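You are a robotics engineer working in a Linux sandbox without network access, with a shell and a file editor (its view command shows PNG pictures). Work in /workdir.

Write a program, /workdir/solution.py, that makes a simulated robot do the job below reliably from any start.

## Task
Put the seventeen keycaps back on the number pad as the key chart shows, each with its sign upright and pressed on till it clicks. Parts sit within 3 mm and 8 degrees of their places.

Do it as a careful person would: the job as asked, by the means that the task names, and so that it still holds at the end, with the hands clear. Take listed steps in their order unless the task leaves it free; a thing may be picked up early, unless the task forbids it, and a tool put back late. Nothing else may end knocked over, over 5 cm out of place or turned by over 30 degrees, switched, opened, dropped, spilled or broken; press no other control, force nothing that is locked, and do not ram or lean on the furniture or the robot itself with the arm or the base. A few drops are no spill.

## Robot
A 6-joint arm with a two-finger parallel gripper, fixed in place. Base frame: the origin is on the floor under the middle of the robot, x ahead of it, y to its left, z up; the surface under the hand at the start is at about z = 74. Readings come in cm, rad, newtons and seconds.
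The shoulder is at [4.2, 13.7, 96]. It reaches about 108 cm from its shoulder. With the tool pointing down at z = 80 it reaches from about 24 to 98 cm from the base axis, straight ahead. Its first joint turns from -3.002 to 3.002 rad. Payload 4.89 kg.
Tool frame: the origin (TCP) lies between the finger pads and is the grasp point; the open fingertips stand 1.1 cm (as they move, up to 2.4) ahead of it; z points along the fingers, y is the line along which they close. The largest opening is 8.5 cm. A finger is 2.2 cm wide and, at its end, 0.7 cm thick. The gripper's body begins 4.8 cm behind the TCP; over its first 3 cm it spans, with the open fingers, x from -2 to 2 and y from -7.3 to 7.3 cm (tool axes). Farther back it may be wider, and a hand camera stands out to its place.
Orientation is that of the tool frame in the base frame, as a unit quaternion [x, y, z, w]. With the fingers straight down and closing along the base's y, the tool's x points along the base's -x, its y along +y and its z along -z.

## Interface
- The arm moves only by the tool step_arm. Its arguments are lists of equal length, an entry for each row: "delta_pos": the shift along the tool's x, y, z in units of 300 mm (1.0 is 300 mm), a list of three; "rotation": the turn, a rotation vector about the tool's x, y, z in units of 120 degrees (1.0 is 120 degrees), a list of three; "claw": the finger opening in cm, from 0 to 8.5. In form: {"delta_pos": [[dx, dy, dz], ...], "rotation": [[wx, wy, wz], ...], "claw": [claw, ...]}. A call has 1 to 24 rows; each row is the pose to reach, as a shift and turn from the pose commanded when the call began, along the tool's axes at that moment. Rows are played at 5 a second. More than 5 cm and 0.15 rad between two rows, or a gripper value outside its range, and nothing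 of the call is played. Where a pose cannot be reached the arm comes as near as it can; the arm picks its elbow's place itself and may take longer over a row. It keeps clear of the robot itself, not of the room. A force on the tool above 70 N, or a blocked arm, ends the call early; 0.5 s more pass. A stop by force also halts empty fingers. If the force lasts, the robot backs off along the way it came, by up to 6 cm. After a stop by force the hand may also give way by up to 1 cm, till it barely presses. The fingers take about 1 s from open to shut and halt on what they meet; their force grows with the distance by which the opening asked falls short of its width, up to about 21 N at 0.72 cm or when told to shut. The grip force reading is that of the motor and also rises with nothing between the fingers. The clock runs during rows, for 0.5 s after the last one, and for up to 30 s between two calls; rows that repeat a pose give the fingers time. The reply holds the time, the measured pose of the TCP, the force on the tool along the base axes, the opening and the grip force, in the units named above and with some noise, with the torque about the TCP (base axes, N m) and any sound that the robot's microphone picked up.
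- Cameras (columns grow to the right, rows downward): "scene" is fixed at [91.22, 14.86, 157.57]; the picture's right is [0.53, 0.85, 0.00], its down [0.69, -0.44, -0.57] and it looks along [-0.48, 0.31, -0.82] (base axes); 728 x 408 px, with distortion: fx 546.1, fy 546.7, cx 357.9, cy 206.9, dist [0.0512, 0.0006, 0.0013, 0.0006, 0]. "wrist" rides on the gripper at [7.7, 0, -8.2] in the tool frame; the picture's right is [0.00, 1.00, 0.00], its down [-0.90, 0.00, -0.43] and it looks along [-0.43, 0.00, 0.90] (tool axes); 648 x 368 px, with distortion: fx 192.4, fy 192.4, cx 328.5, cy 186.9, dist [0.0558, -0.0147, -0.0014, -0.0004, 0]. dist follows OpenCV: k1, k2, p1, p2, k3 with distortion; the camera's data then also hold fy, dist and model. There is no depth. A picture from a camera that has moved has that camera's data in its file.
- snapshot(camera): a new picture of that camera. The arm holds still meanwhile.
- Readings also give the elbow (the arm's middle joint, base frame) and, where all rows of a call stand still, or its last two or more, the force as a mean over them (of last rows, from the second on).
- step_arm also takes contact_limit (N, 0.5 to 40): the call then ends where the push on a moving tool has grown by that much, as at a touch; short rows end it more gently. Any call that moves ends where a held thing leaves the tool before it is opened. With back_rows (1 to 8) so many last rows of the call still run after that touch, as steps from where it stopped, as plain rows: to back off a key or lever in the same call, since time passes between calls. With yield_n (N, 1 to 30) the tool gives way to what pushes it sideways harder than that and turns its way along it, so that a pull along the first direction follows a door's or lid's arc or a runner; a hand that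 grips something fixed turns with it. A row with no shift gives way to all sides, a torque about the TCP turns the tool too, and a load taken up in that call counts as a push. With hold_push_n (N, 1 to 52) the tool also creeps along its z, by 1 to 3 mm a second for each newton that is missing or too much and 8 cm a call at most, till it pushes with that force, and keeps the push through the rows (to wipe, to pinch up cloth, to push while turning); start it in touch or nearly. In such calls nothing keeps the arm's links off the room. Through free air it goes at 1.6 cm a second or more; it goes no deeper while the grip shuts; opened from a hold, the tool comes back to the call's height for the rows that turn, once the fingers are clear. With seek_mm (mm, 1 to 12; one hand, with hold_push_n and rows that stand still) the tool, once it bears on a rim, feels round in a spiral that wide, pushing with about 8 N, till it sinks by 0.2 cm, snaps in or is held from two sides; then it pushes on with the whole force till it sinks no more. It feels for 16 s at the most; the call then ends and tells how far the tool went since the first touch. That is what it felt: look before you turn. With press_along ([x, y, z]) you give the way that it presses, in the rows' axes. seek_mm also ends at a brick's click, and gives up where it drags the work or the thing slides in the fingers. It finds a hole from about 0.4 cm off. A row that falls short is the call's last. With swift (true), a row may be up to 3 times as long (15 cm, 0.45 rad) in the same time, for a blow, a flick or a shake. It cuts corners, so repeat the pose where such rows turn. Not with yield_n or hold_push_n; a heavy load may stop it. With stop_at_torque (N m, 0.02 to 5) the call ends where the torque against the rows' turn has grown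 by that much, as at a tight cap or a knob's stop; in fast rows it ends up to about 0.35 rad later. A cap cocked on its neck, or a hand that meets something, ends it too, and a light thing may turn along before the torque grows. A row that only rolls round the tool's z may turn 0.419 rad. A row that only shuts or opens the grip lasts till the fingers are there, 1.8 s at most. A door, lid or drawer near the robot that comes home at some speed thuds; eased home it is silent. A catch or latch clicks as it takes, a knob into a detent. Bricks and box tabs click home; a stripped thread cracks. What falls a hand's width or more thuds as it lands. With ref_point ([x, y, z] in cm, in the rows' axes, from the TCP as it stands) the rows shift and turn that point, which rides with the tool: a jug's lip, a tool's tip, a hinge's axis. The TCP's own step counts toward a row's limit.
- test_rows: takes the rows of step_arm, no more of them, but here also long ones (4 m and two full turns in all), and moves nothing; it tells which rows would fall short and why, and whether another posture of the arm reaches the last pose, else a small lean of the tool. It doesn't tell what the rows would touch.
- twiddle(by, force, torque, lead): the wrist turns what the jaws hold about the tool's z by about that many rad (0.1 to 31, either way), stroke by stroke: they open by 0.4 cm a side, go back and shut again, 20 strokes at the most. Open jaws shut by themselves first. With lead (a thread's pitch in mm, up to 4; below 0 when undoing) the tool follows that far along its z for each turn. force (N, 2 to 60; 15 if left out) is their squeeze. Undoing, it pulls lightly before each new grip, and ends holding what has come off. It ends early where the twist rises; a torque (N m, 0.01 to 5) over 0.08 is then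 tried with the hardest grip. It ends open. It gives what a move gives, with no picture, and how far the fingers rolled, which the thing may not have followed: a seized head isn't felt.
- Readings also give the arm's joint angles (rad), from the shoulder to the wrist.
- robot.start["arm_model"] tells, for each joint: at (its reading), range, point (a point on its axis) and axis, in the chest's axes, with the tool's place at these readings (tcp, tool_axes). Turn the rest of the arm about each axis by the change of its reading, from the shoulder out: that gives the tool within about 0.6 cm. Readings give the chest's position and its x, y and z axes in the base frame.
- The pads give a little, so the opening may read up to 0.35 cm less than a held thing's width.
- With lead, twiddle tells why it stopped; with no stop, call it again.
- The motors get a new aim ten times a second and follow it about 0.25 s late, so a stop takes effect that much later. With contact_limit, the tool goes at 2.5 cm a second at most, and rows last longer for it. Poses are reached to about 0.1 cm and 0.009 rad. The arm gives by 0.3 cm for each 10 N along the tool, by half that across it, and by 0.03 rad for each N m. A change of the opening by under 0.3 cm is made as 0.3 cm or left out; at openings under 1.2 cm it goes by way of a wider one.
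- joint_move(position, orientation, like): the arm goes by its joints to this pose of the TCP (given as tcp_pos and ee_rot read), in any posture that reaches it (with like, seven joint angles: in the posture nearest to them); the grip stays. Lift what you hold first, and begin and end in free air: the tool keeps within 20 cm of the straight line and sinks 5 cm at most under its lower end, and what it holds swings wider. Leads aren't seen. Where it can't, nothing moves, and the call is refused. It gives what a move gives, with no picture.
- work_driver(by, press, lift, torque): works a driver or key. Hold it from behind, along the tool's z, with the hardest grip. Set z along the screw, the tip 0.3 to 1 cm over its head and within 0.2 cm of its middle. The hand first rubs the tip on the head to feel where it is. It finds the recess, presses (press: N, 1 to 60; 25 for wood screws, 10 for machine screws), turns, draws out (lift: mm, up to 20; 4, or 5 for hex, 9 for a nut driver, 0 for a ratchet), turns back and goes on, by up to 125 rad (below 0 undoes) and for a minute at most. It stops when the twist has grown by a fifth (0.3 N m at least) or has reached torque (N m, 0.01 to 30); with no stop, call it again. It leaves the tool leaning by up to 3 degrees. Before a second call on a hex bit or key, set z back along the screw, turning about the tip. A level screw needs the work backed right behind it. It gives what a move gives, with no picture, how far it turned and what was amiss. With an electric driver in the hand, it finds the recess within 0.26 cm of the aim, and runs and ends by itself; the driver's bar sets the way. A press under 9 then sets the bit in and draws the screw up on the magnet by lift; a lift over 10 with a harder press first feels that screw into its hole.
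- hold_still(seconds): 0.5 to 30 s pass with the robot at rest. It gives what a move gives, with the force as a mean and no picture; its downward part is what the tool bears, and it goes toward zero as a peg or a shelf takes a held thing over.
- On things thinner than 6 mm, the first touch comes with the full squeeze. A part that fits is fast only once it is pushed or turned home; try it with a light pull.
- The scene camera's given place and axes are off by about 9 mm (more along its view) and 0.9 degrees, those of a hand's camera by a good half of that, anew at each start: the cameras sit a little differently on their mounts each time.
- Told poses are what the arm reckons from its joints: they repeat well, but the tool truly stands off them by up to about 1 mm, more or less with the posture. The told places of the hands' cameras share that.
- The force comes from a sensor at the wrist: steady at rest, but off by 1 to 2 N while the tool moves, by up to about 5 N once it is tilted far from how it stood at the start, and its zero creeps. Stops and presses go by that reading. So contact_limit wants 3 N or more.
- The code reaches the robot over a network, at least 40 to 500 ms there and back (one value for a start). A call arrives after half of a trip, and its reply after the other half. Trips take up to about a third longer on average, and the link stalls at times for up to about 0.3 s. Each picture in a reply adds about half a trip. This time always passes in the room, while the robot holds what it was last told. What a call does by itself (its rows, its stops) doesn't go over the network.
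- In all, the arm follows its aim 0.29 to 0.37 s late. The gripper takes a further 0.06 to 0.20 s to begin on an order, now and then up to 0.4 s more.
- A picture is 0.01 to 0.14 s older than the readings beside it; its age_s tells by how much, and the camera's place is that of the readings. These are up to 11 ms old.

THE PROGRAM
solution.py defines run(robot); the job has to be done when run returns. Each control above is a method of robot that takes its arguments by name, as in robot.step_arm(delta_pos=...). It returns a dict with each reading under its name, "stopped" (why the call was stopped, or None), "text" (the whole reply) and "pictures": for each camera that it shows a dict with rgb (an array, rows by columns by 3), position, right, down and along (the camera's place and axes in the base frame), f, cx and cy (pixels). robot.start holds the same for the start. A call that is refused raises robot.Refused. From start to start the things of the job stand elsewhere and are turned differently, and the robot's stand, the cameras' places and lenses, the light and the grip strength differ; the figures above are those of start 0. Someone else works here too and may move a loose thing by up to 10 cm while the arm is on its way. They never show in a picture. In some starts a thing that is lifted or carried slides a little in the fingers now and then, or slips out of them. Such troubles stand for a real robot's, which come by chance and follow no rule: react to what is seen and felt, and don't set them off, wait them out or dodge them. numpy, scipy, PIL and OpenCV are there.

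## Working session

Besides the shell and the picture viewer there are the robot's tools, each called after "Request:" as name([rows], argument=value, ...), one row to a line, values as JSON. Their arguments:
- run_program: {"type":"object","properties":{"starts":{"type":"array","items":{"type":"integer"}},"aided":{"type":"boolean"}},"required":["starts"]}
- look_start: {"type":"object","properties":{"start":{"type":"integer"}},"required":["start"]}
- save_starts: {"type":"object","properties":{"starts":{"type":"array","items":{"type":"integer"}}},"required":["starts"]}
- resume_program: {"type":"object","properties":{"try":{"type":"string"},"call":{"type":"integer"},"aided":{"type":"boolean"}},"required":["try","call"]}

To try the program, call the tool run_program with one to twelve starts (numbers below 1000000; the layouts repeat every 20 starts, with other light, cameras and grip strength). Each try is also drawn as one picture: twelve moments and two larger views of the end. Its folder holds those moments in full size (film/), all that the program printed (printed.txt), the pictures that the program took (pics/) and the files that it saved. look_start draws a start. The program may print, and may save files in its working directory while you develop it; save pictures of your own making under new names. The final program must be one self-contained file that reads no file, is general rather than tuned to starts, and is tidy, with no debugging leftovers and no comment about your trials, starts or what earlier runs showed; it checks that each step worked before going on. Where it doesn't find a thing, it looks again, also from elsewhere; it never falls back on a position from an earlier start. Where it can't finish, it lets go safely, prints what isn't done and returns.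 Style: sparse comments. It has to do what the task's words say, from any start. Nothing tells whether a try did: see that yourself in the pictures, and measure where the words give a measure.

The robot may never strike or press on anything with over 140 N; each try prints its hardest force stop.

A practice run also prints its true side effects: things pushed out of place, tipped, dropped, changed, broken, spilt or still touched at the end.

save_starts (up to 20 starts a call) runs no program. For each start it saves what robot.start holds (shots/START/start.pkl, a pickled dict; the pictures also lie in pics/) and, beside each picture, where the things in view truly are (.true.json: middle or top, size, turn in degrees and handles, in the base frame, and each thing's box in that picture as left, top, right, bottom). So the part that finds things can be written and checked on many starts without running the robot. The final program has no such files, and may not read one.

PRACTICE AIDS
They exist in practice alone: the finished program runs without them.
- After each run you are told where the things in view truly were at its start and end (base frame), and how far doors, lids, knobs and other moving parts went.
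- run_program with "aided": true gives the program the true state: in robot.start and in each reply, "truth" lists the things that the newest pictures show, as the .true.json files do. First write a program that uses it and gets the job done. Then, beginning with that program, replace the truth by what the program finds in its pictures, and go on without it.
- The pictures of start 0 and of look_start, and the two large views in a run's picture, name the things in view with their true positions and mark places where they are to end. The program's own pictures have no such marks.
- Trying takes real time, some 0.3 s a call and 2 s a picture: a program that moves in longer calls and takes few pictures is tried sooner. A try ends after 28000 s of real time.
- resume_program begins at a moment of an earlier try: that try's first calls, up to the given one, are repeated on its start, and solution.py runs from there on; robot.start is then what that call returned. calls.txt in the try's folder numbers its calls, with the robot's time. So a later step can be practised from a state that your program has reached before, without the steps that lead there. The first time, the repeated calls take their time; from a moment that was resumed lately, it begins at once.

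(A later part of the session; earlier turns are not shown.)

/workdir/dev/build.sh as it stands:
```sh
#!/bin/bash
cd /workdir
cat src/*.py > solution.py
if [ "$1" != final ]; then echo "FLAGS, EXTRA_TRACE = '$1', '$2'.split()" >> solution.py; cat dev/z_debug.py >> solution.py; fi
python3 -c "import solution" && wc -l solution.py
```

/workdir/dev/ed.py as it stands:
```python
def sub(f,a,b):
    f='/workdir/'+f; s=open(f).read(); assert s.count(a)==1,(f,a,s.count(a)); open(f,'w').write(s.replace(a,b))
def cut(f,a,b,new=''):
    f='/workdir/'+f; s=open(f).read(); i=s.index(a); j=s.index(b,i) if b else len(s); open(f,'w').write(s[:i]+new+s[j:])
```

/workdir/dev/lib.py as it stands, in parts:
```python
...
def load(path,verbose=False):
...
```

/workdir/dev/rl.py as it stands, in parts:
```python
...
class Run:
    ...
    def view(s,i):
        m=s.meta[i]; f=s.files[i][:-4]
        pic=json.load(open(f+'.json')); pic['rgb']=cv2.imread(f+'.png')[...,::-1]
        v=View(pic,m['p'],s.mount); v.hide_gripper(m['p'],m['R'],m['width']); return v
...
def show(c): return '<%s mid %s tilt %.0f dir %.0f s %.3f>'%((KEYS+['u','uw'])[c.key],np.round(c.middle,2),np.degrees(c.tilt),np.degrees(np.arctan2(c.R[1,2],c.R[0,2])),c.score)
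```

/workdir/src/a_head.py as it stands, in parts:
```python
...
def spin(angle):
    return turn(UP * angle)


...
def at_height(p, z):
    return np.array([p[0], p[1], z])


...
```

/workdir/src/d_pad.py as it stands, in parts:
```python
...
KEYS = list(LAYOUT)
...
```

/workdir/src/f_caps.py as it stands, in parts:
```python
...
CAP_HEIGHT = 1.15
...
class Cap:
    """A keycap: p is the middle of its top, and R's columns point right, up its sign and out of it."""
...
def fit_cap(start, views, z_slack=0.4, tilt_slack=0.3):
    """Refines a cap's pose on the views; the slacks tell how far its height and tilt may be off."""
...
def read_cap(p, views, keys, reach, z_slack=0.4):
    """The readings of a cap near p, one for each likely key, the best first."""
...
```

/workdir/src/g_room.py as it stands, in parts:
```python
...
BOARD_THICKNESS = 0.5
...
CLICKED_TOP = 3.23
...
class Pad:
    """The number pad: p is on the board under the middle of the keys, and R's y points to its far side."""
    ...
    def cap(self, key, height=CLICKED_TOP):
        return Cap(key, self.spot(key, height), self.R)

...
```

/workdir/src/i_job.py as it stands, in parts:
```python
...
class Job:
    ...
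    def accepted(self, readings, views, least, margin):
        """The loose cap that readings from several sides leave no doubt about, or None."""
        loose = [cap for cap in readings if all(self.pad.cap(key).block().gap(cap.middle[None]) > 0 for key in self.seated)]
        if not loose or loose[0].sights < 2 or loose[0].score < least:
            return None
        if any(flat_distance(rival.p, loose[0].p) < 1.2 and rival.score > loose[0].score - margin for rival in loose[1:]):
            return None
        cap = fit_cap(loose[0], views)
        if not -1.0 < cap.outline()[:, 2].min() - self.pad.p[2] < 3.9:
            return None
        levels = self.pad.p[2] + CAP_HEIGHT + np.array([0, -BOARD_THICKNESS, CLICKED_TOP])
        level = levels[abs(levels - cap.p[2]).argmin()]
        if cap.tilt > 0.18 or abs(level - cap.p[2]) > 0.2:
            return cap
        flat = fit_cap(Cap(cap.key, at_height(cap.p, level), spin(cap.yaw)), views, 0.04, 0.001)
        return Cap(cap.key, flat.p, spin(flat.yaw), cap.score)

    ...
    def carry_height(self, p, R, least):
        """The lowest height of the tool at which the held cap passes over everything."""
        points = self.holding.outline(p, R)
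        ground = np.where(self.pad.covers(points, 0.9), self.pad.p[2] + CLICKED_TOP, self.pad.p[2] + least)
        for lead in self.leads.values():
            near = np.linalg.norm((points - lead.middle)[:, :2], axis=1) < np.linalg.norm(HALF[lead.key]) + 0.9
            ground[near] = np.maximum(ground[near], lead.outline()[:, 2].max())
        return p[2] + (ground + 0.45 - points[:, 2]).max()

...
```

```bash
cd /workdir && cat dev/brief.py; cat dev/z_debug.py; grep -n -i "70 N\|force" runs/018_start109/trace.txt | head -20; cat runs/018_start109/printed.txt | tail -5
```

```text
import re,sys
L=open('runs/%s/trace.txt'%sys.argv[1].replace('/','_start')).read().split('\n'); K='NL / * - 7 8 9 + 4 5 6 1 2 3 En 0 .'.split()
lo,hi=(int(x) for x in sys.argv[2:4]) if len(sys.argv)>3 else (0,99999)
rows=[]
for i,l in enumerate(L):
    s=l.strip(); top=not l.startswith(' ')
    if top and '->' not in s: rows.append([i,'%d %s'%(i,K[int(s.split()[1])] if s.startswith('put_on') else s)]); continue
    a=None
    if m:=re.match(r'(examine|circle)-> <(.*?) \[([^\]]*)\] tilt (\S+)',s): a='%s:%s@%s t%s'%(m[1][0],m[2],','.join('%.0f'%float(x) for x in m[3].split()[:2]),m[4])
    elif s.startswith('circle '): a='o'
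    elif m:=re.match(r'pick .*<G .* w (\S+) lean (\S+) bite (\S+) shift (\S+) land \[(\S+) (\S+)\]',s): a='G' if m[2]=='0.00' and m[3]=='0.40' else 'G(%s,%s,%.1f)'%(m[2],m[3],float(m[6]))
    elif s.startswith('choose_grasp-> None'): a='noG'
    elif s in('pick-> False','press-> False','place-> False') or s.startswith(('carry-> False','pad_stays-> False')): a='!'+s.split('-')[0]
    elif s=='press-> True': a='DONE'
    elif s.split(' ')[0] in('set_down','search_near','DROP','follow_pad'): a=s.split(' ')[0][:6]
    elif 'left the tool' in s: a='SLIP'
    if a: rows[-1].append(a)
for r in rows:
    t=' '.join(r[1:]).replace('DROP !carry !place search','DROP')
    if lo<=r[0]<hi and not re.fullmatch(r'\d+ \S+ e:.*? t0 G DONE',t) and len(r)>2: print(t)


import pickle, time, traceback
np.set_printoptions(precision=2, suppress=True, linewidth=200)
_names = 'lock slash star minus seven eight nine plus four five six one two three enter zero dot'.split()
LOG = dict(views=[], text=[])
_stack = []
def _say(*a):
    LOG['text'].append('  ' * len(_stack) + ' '.join(str(x) for x in a))
def _show(x):
    if isinstance(x, Cap): return '<%s %s tilt %.0f yaw %.1f s %.2f/%d>' % ((KEYS+['under','underw'])[x.key], x.p, np.degrees(x.tilt), np.degrees(x.yaw), x.score, x.sights)
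    if isinstance(x, Grasp): return '<G %s w %.2f lean %.2f bite %.2f shift %.1f land %s>' % (KEYS[x.key], x.opening, x.lean, x.bite, x.shift, _show(x.landing()))
    if isinstance(x, Pad): return '<Pad %s %.2f>' % (x.p, np.degrees(x.yaw))
    if isinstance(x, Block): return '<Block %s %s %s>' % (x.p, x.R[:, 2], x.half)
    if isinstance(x, View): return 'v%d' % getattr(x, 'index', -1)
    if isinstance(x, (list, tuple)): return '[' + ' '.join(_show(y) for y in x[:3]) + ']'
    if isinstance(x, (Job, set)): return ''
    if isinstance(x, float): return '%.3f' % x
    return str(x).replace('\n', '')
def _trace(owner, name, enter=True, only=None):
    f = owner[name] if isinstance(owner, dict) else getattr(owner, name)
    def g(*a, **k):
        loud = only is None or (_stack and _stack[-1] in only)
        if loud and enter: _say(name, *[_show(x) for x in a])
        _stack.append(name)
        try: r = f(*a, **k)
        finally: _stack.pop()
        if loud and (r is not None or not enter): _say(name + '->', _show(r), *([] if enter else ['<-'] + [_show(x) for x in a[:2]]))
        return r
    if isinstance(owner, dict): owner[name] = g
    else: setattr(owner, name, g)
for _n in 'find_pad calibrate_camera touch_board locate_chart follow_pad survey examine pick set_down place press put_on search_near circle review scan_pad read_unread'.split():
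    if hasattr(Job, _n): _trace(Job, _n)
for _n in EXTRA_TRACE: _trace(Job, _n)
_trace(Job, 'choose_grasp', False); _trace(Job, 'pad_stays', False); _trace(Job, 'carry', False); _trace(globals(), 'find_chart', False)
_trace(globals(), 'fit_cap', False, ('place', 'put_on')); _trace(globals(), 'read_cap', False, ('examine', 'circle')); _trace(globals(), 'fit_body', False)
_look = Job.look
def _logged_look(self):
    if LOG.get('t', 0) > 3400: raise Stuck('dev time limit')
    v = _look(self); v.index = len(LOG['views'])
    LOG['views'].append(dict(tag=list(_stack), p=self.arm.p, R=self.arm.R, width=self.arm.width, truth=LOG.get('truth'), seated=set(self.seated), mount=self.mount,
                             pad=self.pad and (self.pad.p, self.pad.yaw), call=LOG.get('calls', 0)))
    if LOG.get('truth') and _stack and _stack[-1] in ('place', 'put_on', 'examine', 'circle', 'search_near'):
        near = min(LOG['truth'], key=lambda t: not t['name'].startswith(_names[LOG.get('key', 0)]))
        _say('v%d truth' % v.index, near['name'], near['centre'], near.get('yaw'), near.get('tilt'), near.get('foot_top_z'))
    else: _say('v%d' % v.index, 'call', LOG.get('calls', 0))
    return v
Job.look = _logged_look
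_pick = Job.pick
_put_on = Job.put_on
def _limited(self, key):
    LOG['key'] = key; LOG['puts'] = LOG.get('puts', 0) + 1
    if LOG['puts'] > 90: raise Stuck('dev limit')
    return _put_on(self, key)
Job.put_on = _limited
_follow = Arm.follow
_rng = np.random.default_rng(int(time.time() * 1000) % 100000)
def _dropping(self, poses, **k):
    if 'drop' in FLAGS and _stack[-2:] == ['place', 'carry'] and k.get('contact_limit') == 6 and len(poses) > 4 and LOG['key'] not in LOG.setdefault('dropped', set()):
        LOG['dropped'].add(LOG['key'])
        if _rng.random() < 0.6:
            n = max(2, len(poses) - int(_rng.uniform(0, 12 if _rng.random() < 0.8 else len(poses))))
            _follow(self, poses[:n], **k)
            self.move(self.p + [*_rng.uniform(-0.7, 0.7, 2), _rng.uniform(0.3, 0.9)], turn([*_rng.normal(0, 0.2, 2), 0]) @ spin(_rng.normal(0, 0.3)) @ self.R)
            self.grip(self.width + 1.0); self.move(self.p + 1.5 * UP); self.grip(0.0); _say('DROP', KEYS[LOG['key']], self.p)
            return False
    return _follow(self, poses, **k)
Arm.follow = _dropping
class _Robot:
    def __init__(self, robot): self.r = robot; self.start = robot.start; self.Refused = robot.Refused
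    def __getattr__(self, name):
        def call(**k):
            r = getattr(self.r, name)(**k); LOG['calls'] = LOG.get('calls', 0) + 1
            if name == 'snapshot': LOG['truth'] = r.get('truth')
            else:
                heard = [l for l in r['text'].splitlines() if l.startswith('heard')]
                if r['stopped'] or heard or (_stack and _stack[-1] in ('press', 'touch_board', 'place', 'pick')):
                    _say('c%d t%.0f' % (LOG['calls'], r['t']), np.array(r['tcp_pos']), 'F', r['contact_force'], 'w', r['grip_width'], (r['stopped'] or '')[:60], *heard)
                LOG['t'] = r['t']
            return r
        return call
_run = run
def run(robot):
    t0 = time.time()
    try: _run(_Robot(robot))
    except Exception: print(traceback.format_exc()[-900:]); _say(traceback.format_exc())
    T = LOG['text']
    print('dev: t %.0f real %.0f calls %d pics %d' % (LOG.get('t', 0), time.time() - t0, LOG['calls'], len(LOG['views'])),
          {n: sum((l.strip() + ' ').startswith(n + ' ') for l in T) for n in ('put_on', 'pick', 'set_down', 'search_near', 'circle', 'follow_pad', 'survey')}, 'drops', sum('DROP' in l for l in T), 'slips', sum('left the tool' in l for l in T))
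    open('trace.txt', 'w').write('\n'.join(T)); pickle.dump(LOG['views'], open('views.pkl', 'wb'))
16:    c24 t62 [11.25 71.28 76.85] F [0.5, 0.5, 0.3] w 0.0 stopped in row 11: the force on the tool changed by as much 
19:    c27 t66 [11.26 71.26 76.84] F [0.6, -0.2, 0.5] w 0.0 stopped in row 6: the force on the tool changed by as much a
56:    c66 t230 [10.67 72.08 77.33] F [0.0, 0.8, -0.3] w 1.66 stopped in row 6: the force on the tool changed by as much a
92:    c94 t278 [19.04 68.83 80.21] F [0.5, 0.0, 1.1] w 0.0 stopped in row 6: the force on the tool changed by as much a
134:    c123 t336 [22.87 74.52 80.22] F [0.0, 0.3, 1.5] w 0.0 stopped in row 6: the force on the tool changed by as much a
169:    c148 t383 [20.97 66.96 80.22] F [0.1, 0.2, 1.2] w 0.0 stopped in row 7: the force on the tool changed by as much a
206:    c174 t428 [17.11 68.9  80.22] F [0.3, 0.2, 0.9] w 0.0 stopped in row 7: the force on the tool changed by as much a
240:    c198 t479 [18.12 67.02 80.23] F [0.4, -0.1, 1.4] w 0.0 stopped in row 6: the force on the tool changed by as much a
288:    c239 t589 [17.13 78.21 78.59] F [2.1, 0.5, 1.5] w 2.4 stopped in row 8: the force on the tool changed by as much a
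315:    c265 t672 [10.93 68.18 77.26] F [0.7, 0.2, 1.2] w 1.76 stopped in row 6: the force on the tool changed by as much a
339:    c289 t746 [12.61 74.78 77.14] F [2.9, 1.3, -1.3] w 1.79 stopped in row 11: the force on the tool changed by as much 
360:    c310 t801 [11.07 69.86 76.88] F [1.2, 1.2, -1.4] w 1.73 stopped in row 7: the force on the tool changed by as much a
393:    c338 t854 [20.92 68.99 80.19] F [0.8, -1.0, 1.6] w 0.0 stopped in row 6: the force on the tool changed by as much a
427:    c361 t898 [19.   70.78 80.15] F [0.5, -0.2, 1.3] w 0.0 stopped in row 7: the force on the tool changed by as much a heard: snap
462:    c387 t952 [20.94 72.77 80.21] F [0.8, -0.6, 1.6] w 0.0 stopped in row 7: the force on the tool changed by as much a
486:    c407 t1009 [10.9  71.85 77.36] F [-0.2, -0.4, 3.3] w 3.55 stopped in row 9: the force on the tool changed by as much a
525:    c435 t1065 [22.83 71.8  80.21] F [-0.4, 0.2, 1.6] w 0.0 stopped in row 6: the force on the tool changed by as much a
564:    c464 t1118 [17.15 74.6  80.21] F [0.7, -0.4, 2.1] w 0.0 stopped in row 6: the force on the tool changed by as much a
598:    c488 t1163 [20.98 70.8  80.21] F [0.3, -0.3, 1.5] w 0.0 stopped in row 6: the force on the tool changed by as much a
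665:    c535 t1258 [22.81 67.93 80.2 ] F [0.0, -0.4, 2.1] w 0.0 stopped in row 6: the force on the tool changed by as much a
All seventeen keycaps are on the pad and pressed home.
dev: t 1591 real 1742 calls 696 pics 142 {'put_on': 30, 'pick': 26, 'set_down': 6, 'search_near': 3, 'circle': 5, 'follow_pad': 2, 'survey': 1} drops 0 slips 2
```

```bash
cd /workdir && grep -n "force on the tool" runs/018_start109/trace.txt | grep -v "changed by as much" ; sed -n 668,740p runs/018_start109/trace.txt | cut -c1-200; ls runs/018_start109
```

```text
688:      c553 t1296 [ 3.49 63.13 78.11] F [1.6, 0.3, 0.6] w 0.0 stopped in row 11: the force on the tool passed its limit at
    c538 t1262 [22.85 67.97 80.65] F [0.0, 0.1, 0.4] w 0.0 
  press-> True
put_on  1
  examine  </ [-3.3  60.22 75.34] tilt 19 yaw -30.1 s 0.95/1>
    choose_grasp-> <G / w 2.80 lean 0.00 bite 0.40 shift 0.0 land [0.000 0.000]> <-  </ [-3.3  60.22 75.34] tilt 0 yaw -30.1 s 0.00/0>
    v115 call 541
    v116 call 543
    read_cap-> [</ [-3.3  60.17 75.17] tilt 16 yaw -28.6 s 0.94/2> <7 [-3.05 60.56 75.17] tilt 53 yaw 158.3 s 0.61/2> <4 [-3.38 60.19 75.06] tilt 51 yaw -33.0 s 0.53/2>] <- [-3.3  60.22 75.34] [v115 v
  examine-> </ [-3.31 60.17 75.17] tilt 24 yaw -28.8 s 0.94/2>
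  choose_grasp-> <G / w 2.80 lean 0.45 bite 0.75 shift 0.0 land [0.450 0.000]> <-  </ [-3.31 60.17 75.17] tilt 24 yaw -28.8 s 0.94/2>
  v117 call 545
  pick  </ [-3.31 60.17 75.17] tilt 24 yaw -28.8 s 0.94/2> <G / w 2.80 lean 0.45 bite 0.75 shift 0.0 land [0.450 0.000]>
    c546 t1280 [-2.76 60.37 80.79] F [0.6, -0.3, 0.4] w 2.82 
    c547 t1283 [-2.9  60.1  77.13] F [0.4, -0.3, 1.0] w 2.82 
    c548 t1284 [-2.9  60.1  77.14] F [0.6, -0.1, 0.9] w 2.82 
    c549 t1286 [-2.98 60.16 77.25] F [0.8, 0.0, 1.0] w 2.82 
    c550 t1287 [-3.01 60.16 77.14] F [0.6, -0.5, 0.6] w 2.82 
    c551 t1289 [-3.   60.16 77.15] F [0.7, -0.5, 0.7] w 1.63 
  pick-> True
  set_down  [[28.74 67.81 74.44] [11.24 73.06 74.44] [ 6.24 65.31 74.44]]
      c553 t1296 [ 3.49 63.13 78.11] F [1.6, 0.3, 0.6] w 0.0 stopped in row 11: the force on the tool passed its limit at
    carry-> False <-  [ 7.2  64.77 77.3 ]
  search_near  [ 2.75 63.49 76.25] 1
    v118 call 556
put_on  1
  examine  </ [ 2.02 64.13 75.48] tilt 27 yaw -45.0 s 0.95/1>
    choose_grasp-> <G / w 2.80 lean 0.00 bite 0.40 shift 0.0 land [0.000 0.000]> <-  </ [ 2.02 64.13 75.48] tilt 0 yaw -45.0 s 0.00/0>
    v119 call 558
    v120 call 560
    read_cap-> [</ [ 2.05 64.17 75.64] tilt 1 yaw -44.6 s 0.95/2> <7 [ 2.01 64.16 75.66] tilt 52 yaw -43.4 s 0.53/2> <4 [ 1.99 64.21 75.7 ] tilt 26 yaw -46.8 s 0.41/2>] <- [ 2.02 64.13 75.48] [v119 v1
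  examine-> </ [ 2.05 64.17 75.64] tilt 0 yaw -44.4 s 0.95/0>
  choose_grasp-> <G / w 2.80 lean 0.00 bite 0.40 shift 0.0 land [0.000 0.000]> <-  </ [ 2.05 64.17 75.64] tilt 0 yaw -44.4 s 0.95/0>
  pick  </ [ 2.05 64.17 75.64] tilt 0 yaw -44.4 s 0.95/0> <G / w 2.80 lean 0.00 bite 0.40 shift 0.0 land [0.000 0.000]>
    c561 t1318 [ 2.04 64.22 80.7 ] F [0.7, -0.6, 0.8] w 2.82 
    c562 t1321 [ 2.02 64.19 77.62] F [-0.4, -0.3, 1.3] w 2.82 
    c563 t1322 [ 2.08 64.13 77.62] F [0.0, -0.5, 1.1] w 2.82 
    c564 t1323 [ 2.08 64.13 77.61] F [0.0, -0.7, 1.1] w 2.82 
    c565 t1325 [ 2.01 64.19 77.75] F [0.3, -0.4, 0.7] w 2.82 
    c566 t1327 [ 2.01 64.19 77.76] F [0.6, -0.2, 0.9] w 1.63 
  pick-> True
  place 
    carry-> True <-  [19.04 74.62 80.12]
    v121 call 570
    pad_stays-> True <-  v121
    c571 t1341 [19.07 74.64 81.19] F [-0.1, -0.7, 1.3] w 1.6 
    c572 t1344 [19.04 74.62 80.15] F [0.4, -0.2, 1.7] w 1.6 
    c573 t1346 [19.04 74.62 80.15] F [0.2, -0.5, 1.0] w 2.4 
    c574 t1347 [19.04 74.59 80.58] F [-0.1, -0.2, 0.9] w 2.4 
  place-> True
  v122 call 575
  fit_cap-> </ [19.01 74.64 77.8 ] tilt 6 yaw 3.5 s 0.79/1> <- </ [19.04 74.62 77.8 ] tilt 0 yaw -0.0 s 0.88/0> [v122]
  press  1
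    c576 t1349 [19.05 74.59 80.67] F [0.8, 0.1, 1.6] w 0.0 
    c577 t1352 [19.   74.66 80.19] F [0.0, -0.6, 2.3] w 0.0 stopped in row 7: the force on the tool changed by as much a
    c578 t1353 [19.   74.69 80.08] F [-0.6, -2.5, 9.1] w 0.0  heard: snap
    c579 t1354 [19.01 74.69 80.27] F [0.3, -0.5, 1.5] w 0.0 
    c580 t1356 [19.   74.69 80.66] F [0.6, 0.3, 1.1] w 0.0 
  press-> True
put_on  8
  examine  <4 [48.22 71.88 75.26] tilt 5 yaw 75.9 s 0.95/1>
    choose_grasp-> <G 4 w 2.80 lean 0.00 bite 0.40 shift 0.0 land [0.000 0.000]> <-  <4 [48.22 71.88 75.26] tilt 0 yaw 75.9 s 0.00/0>
    v123 call 582
    v124 call 584
    read_cap-> [<4 [48.3  71.83 75.08] tilt 1 yaw 76.2 s 0.97/2> <8 [48.28 71.84 75.07] tilt 2 yaw 75.2 s 0.49/2> <7 [47.77 71.98 74.9 ] tilt 34 yaw -105.3 s 0.45/2>] <- [48.22 71.88 75.26] [v123 v124
  examine-> <4 [48.3  71.83 75.08] tilt 0 yaw 76.3 s 0.97/0>
  choose_grasp-> <G 4 w 2.80 lean 0.00 bite 0.40 shift 0.0 land [0.000 0.000]> <-  <4 [48.3  71.83 75.08] tilt 0 yaw 76.3 s 0.97/0>
  pick  <4 [48.3  71.83 75.08] tilt 0 yaw 76.3 s 0.97/0> <G 4 w 2.80 lean 0.00 bite 0.40 shift 0.0 land [0.000 0.000]>
    c585 t1366 [48.32 71.85 80.61] F [-0.1, -0.3, 1.1] w 2.82 
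    c586 t1369 [48.29 71.77 77.07] F [0.1, -1.0, 1.4] w 2.82 
    c587 t1370 [48.33 71.87 77.11] F [0.1, -0.7, 1.6] w 2.82 
    c588 t1372 [48.29 71.78 77.08] F [-0.2, -0.1, 1.4] w 2.82 
    c589 t1373 [48.32 71.86 77.08] F [-0.1, 0.0, 0.8] w 2.82 
    c590 t1375 [48.33 71.86 77.09] F [0.0, -0.1, 0.7] w 1.63 
calls.txt
film
film.png
pics
printed.txt
solution.py
trace.txt
views.pkl
```

```bash
cd /workdir && grep -c "left the tool" runs/01[2-8]_start*/trace.txt | awk -F: '{s+=$2} END {print "slips",s}'; grep -n "passed its limit" runs/0*/trace.txt | cut -c1-200; sed -n 552,556p runs/018_start109/calls.txt | cut -c1-400
```

```text
slips 41
runs/010_start5/trace.txt:1419:    c1042 t1966 [57.07 51.37 78.07] F [-1.1, -2.1, 5.8] w 0.0 stopped in row 6: the force on the tool passed its limit at 
runs/018_start109/trace.txt:688:      c553 t1296 [ 3.49 63.13 78.11] F [1.6, 0.3, 0.6] w 0.0 stopped in row 11: the force on the tool passed its limit at
552 1291.1 s step_arm
553 1295.5 s step_arm
554 1297.4 s step_arm
555 1299.1 s step_arm
556 1299.4 s snapshot
```

```bash
cd /workdir && python3 dev/brief.py 018/111; sed -n 615,672p runs/018_start111/trace.txt | cut -c1-180
```

```text
77 - follow e:-@26,-65 t0 G DONE
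367 NL e:Num Lock@49,-56 t20 G(-0.25,0.75,0.0) set_do
423 0 e:0@51,-74 t0 G
451 0 e:0@37,-62 t2 DONE
468 2 e:2@19,-55 t17 G(-0.25,0.75,0.0) set_do
621 4 e:4@7,-54 t0 G
648 4 e:4@38,-66 t25 G(-0.85,0.20,0.0) !pick
668 4 follow e:4@38,-66 t2 DONE
  press  1
    c473 t960 [ 35.91 -69.65  80.76] F [-0.9, -0.3, 0.3] w 0.0 
    c474 t962 [ 35.9  -69.68  80.3 ] F [-0.5, 0.0, 1.1] w 0.0 stopped in row 7: the force on the tool changed by as much a
    c475 t964 [ 35.89 -69.64  80.18] F [-1.5, 2.5, 9.0] w 0.0  heard: snap
    c476 t965 [ 35.9  -69.66  80.38] F [-0.8, -0.2, 0.7] w 0.0 
    c477 t966 [ 35.9  -69.65  80.71] F [-0.5, -0.5, 0.0] w 0.0 
  press-> True
put_on  8
  examine  <4 [  7.25 -54.21  75.38] tilt 7 yaw -18.5 s 0.96/1>
    choose_grasp-> <G 4 w 2.80 lean 0.00 bite 0.40 shift 0.0 land [0.000 0.000]> <-  <4 [  7.25 -54.21  75.38] tilt 0 yaw -18.5 s 0.00/0>
    v89 call 483
    v90 call 486
    read_cap-> [<4 [  7.23 -54.12  75.22] tilt 2 yaw -18.7 s 0.95/2> <7 [  7.44 -53.62  75.15] tilt 21 yaw 162.7 s 0.43/2>] <- [  7.25 -54.21  75.38] [v89 v90]
  examine-> <4 [  7.23 -54.13  75.23] tilt 0 yaw -18.4 s 0.95/0>
  choose_grasp-> <G 4 w 2.80 lean 0.00 bite 0.40 shift 0.0 land [0.000 0.000]> <-  <4 [  7.23 -54.13  75.23] tilt 0 yaw -18.4 s 0.95/0>
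  pick  <4 [  7.23 -54.13  75.23] tilt 0 yaw -18.4 s 0.95/0> <G 4 w 2.80 lean 0.00 bite 0.40 shift 0.0 land [0.000 0.000]>
    c487 t994 [  7.22 -54.15  80.76] F [0.1, -0.2, 0.2] w 2.81 
    c488 t997 [  7.28 -54.13  77.23] F [-0.6, -0.3, 1.1] w 2.81 
    c489 t998 [  7.29 -54.13  77.23] F [-0.7, -0.3, 0.6] w 2.81 
    c490 t999 [  7.18 -54.16  77.22] F [-0.9, 0.2, 0.5] w 2.81 
    c491 t1000 [  7.19 -54.06  77.26] F [-0.8, 0.0, 0.9] w 2.81 
    c492 t1002 [  7.19 -54.06  77.26] F [-0.7, 0.0, 0.8] w 1.6 
  pick-> True
  place 
    carry-> True <-  [ 37.83 -65.84  80.22]
    v91 call 496
    pad_stays-> True <-  v91
    c497 t1022 [ 37.85 -65.87  81.28] F [-1.5, 0.0, 0.6] w 1.6 
    c498 t1024 [ 37.79 -65.81  80.32] F [-0.3, -0.4, 0.9] w 1.6 stopped in row 9: the force on the tool changed by as much a
    c499 t1026 [ 37.79 -65.81  80.32] F [-0.7, -0.3, 0.5] w 2.39 
    c500 t1027 [ 37.79 -65.8   80.85] F [-0.6, -0.1, -0.1] w 2.39 
  place-> True
  v92 call 501
  fit_cap-> <4 [ 37.69 -65.63  77.9 ] tilt 8 yaw -174.5 s 0.91/1> <- <4 [ 37.83 -65.84  77.9 ] tilt 0 yaw -180.0 s 0.88/0> [v92]
put_on  8
  examine  <4 [ 37.83 -65.84  77.9 ] tilt 0 yaw -180.0 s 0.88/0>
    choose_grasp-> <G 4 w 2.80 lean 0.00 bite 0.40 shift 0.0 land [0.000 0.000]> <-  <4 [ 37.83 -65.84  77.9 ] tilt 0 yaw -180.0 s 0.00/0>
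    v93 call 503
    v94 call 505
    read_cap-> [<4 [ 37.64 -65.68  77.99] tilt 25 yaw 179.1 s 0.82/2> <7 [ 36.86 -65.44  77.64] tilt 30 yaw 20.1 s 0.25/2>] <- [ 37.83 -65.84  77.9 ] [v93 v94]
  examine-> <4 [ 37.64 -65.68  77.99] tilt 25 yaw 179.1 s 0.82/2>
  choose_grasp-> <G 4 w 2.80 lean -0.85 bite 0.20 shift 0.0 land [-0.850 0.000]> <-  <4 [ 37.64 -65.68  77.99] tilt 25 yaw 179.1 s 0.82/2>
  v95 call 507
  pick  <4 [ 37.64 -65.68  77.99] tilt 25 yaw 179.1 s 0.82/2> <G 4 w 2.80 lean -0.85 bite 0.20 shift 0.0 land [-0.850 0.000]>
    c508 t1050 [ 40.66 -64.75  82.31] F [-0.5, -0.3, 0.1] w 2.81 
    c509 t1052 [ 39.51 -65.18  80.36] F [2.4, 0.3, 1.7] w 2.81 
    c510 t1053 [ 39.47 -65.19  80.34] F [3.7, 1.6, 5.3] w 2.81 
    c511 t1054 [ 39.45 -65.22  80.33] F [3.4, 2.6, 8.0] w 2.81 
    c512 t1055 [ 39.44 -65.18  80.29] F [2.9, 3.6, 12.0] w 2.85 
    c513 t1058 [ 39.52 -64.92  80.11] F [5.3, 9.4, 7.5] w 0.0 
    c514 t1060 [ 39.56 -64.94  80.2 ] F [0.1, -0.8, 2.1] w 2.81 
    c515 t1062 [ 40.   -64.88  80.97] F [-0.8, -0.3, -0.7] w 2.81 
    c516 t1063 [ 40.31 -64.71  81.53] F [-0.3, -0.6, -0.3] w 2.81 
  pick-> False
put_on  8
  follow_pad 
    v96 call 518
    v97 call 520
```

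```bash
cd /workdir && python3 - <<'EOF'
exec(open('/workdir/dev/ed.py').read())
sub('src/i_job.py','''        levels = self.pad.p[2] + CAP_HEIGHT + np.array([0, -BOARD_THICKNESS, CLICKED_TOP])
        level = levels[abs(levels - cap.p[2]).argmin()]
        if cap.tilt > 0.18 or abs(level - cap.p[2]) > 0.2:
            return cap
        flat = fit_cap(Cap(cap.key, at_height(cap.p, level), spin(cap.yaw)), views, 0.04, 0.001)
''','''        upright = cap if cap.tilt < 0.18 else fit_cap(Cap(cap.key, cap.p, spin(cap.yaw)), views, 0.4, 0.001)
        levels = self.pad.p[2] + CAP_HEIGHT + np.array([0, -BOARD_THICKNESS, CLICKED_TOP])
        level = levels[abs(levels - upright.p[2]).argmin()]
        if upright.score < cap.score - 0.01 or abs(level - upright.p[2]) > 0.2:
            return cap
        flat = fit_cap(Cap(cap.key, at_height(upright.p, level), spin(upright.yaw)), views, 0.04, 0.001)
''')
sub('src/i_job.py','''        return p[2] + (ground + 0.45 - points[:, 2]).max()''','''        return p[2] + (ground + (0.45 if self.holding.fits_pad else 1.0) - points[:, 2]).max()''')
EOF
cat > dev/t39.py <<'EOF'
exec(open('/workdir/dev/rl.py').read())
C=pickle.load(open('/workdir/dev/exam.pkl','rb'))
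C+=[('018_start109',[115,116],1,np.array([-3.3,60.2,75.2]),24,('slash',np.array([0,0,74.6]),0))]
runs={}
class J(Job):
    def __init__(s,m): s.pad=Pad(*m['pad']); s.seated=m['seated']
for d,I,key,p,tilt,tr in C:
    if tilt<8: continue
    r=runs.setdefault(d,None) or Run(d); runs[d]=r
    V=[r.view(i) for i in I]
    c=J(r.meta[I[0]]).accepted(read_cap(p,V,[key],1.3),V,0.5,0.0)
    if c is None or abs(np.degrees(c.tilt)-tr[2])>6 or tr[2]<8: print(d,I,KEYS[key],'true',tr[2],'was',tilt,'now',c and show(c))
EOF
python3 dev/t39.py
```

```text
012_start1 [37, 38] 1 true 0.0 was 37.0 now <1 mid [58.62 52.49 75.02] tilt 0 dir 0 s 0.794>
013_start17 [69, 70] 0 true 17.0 was 15.0 now <0 mid [58.79 54.61 76.93] tilt 23 dir 46 s 0.711>
013_start19 [282, 283] / true 0.0 was 19.0 now </ mid [24.42 37.23 74.5 ] tilt 0 dir 0 s 0.805>
013_start2 [184, 185] / true 0.0 was 15.0 now </ mid [24.65 40.28 74.54] tilt 0 dir 0 s 0.913>
013_start3 [220, 221] / true 0.0 was 11.0 now </ mid [29.76 42.81 74.56] tilt 0 dir 0 s 0.960>
013_start3 [236, 237] / true 0.0 was 34.0 now </ mid [47.08 62.86 78.24] tilt 0 dir 0 s 0.722>
013_start4 [175, 176] / true 0.0 was 13.0 now </ mid [12.41 49.18 74.52] tilt 0 dir 0 s 0.962>
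013_start9 [93, 94] 3 true 0.0 was 12.0 now <3 mid [19.09 67.17 78.38] tilt 0 dir 0 s 0.894>
013_start9 [157, 158, 159] Num Lock true 95.0 was 28.0 now <Num Lock mid [ 5.92 88.34 74.55] tilt 16 dir 74 s 0.657>
013_start9 [171, 172] / true 0.0 was 12.0 now </ mid [-3.28 60.13 74.67] tilt 0 dir 0 s 0.930>
014_start11 [151, 152] / true 0.0 was 32.0 now </ mid [ 59.3  -53.23  74.5 ] tilt 0 dir 0 s 0.954>
014_start14 [160, 161] / true 0.0 was 16.0 now </ mid [12.93 45.47 74.47] tilt 0 dir 0 s 0.868>
014_start8 [98, 99] Enter true 31.0 was 33.0 now None
014_start8 [203, 204] / true 0.0 was 15.0 now </ mid [18.   42.38 74.45] tilt 15 dir 149 s 0.939>
014_start8 [329, 330, 332, 333, 334, 335, 336] Num Lock true 95.0 was 54.0 now None
015_start23 [207, 208] / true 0.0 was 11.0 now </ mid [29.67 42.83 74.56] tilt 0 dir 0 s 0.933>
015_start39 [209, 210] / true 0.0 was 12.0 now </ mid [24.44 37.13 74.49] tilt 12 dir 112 s 0.931>
018_start109 [115, 116] / true 0 was 24 now </ mid [-3.3  60.17 74.58] tilt 0 dir 0 s 0.914>
```

```bash
cd /workdir && dev/build.sh dev
```

```text
1670 solution.py
```

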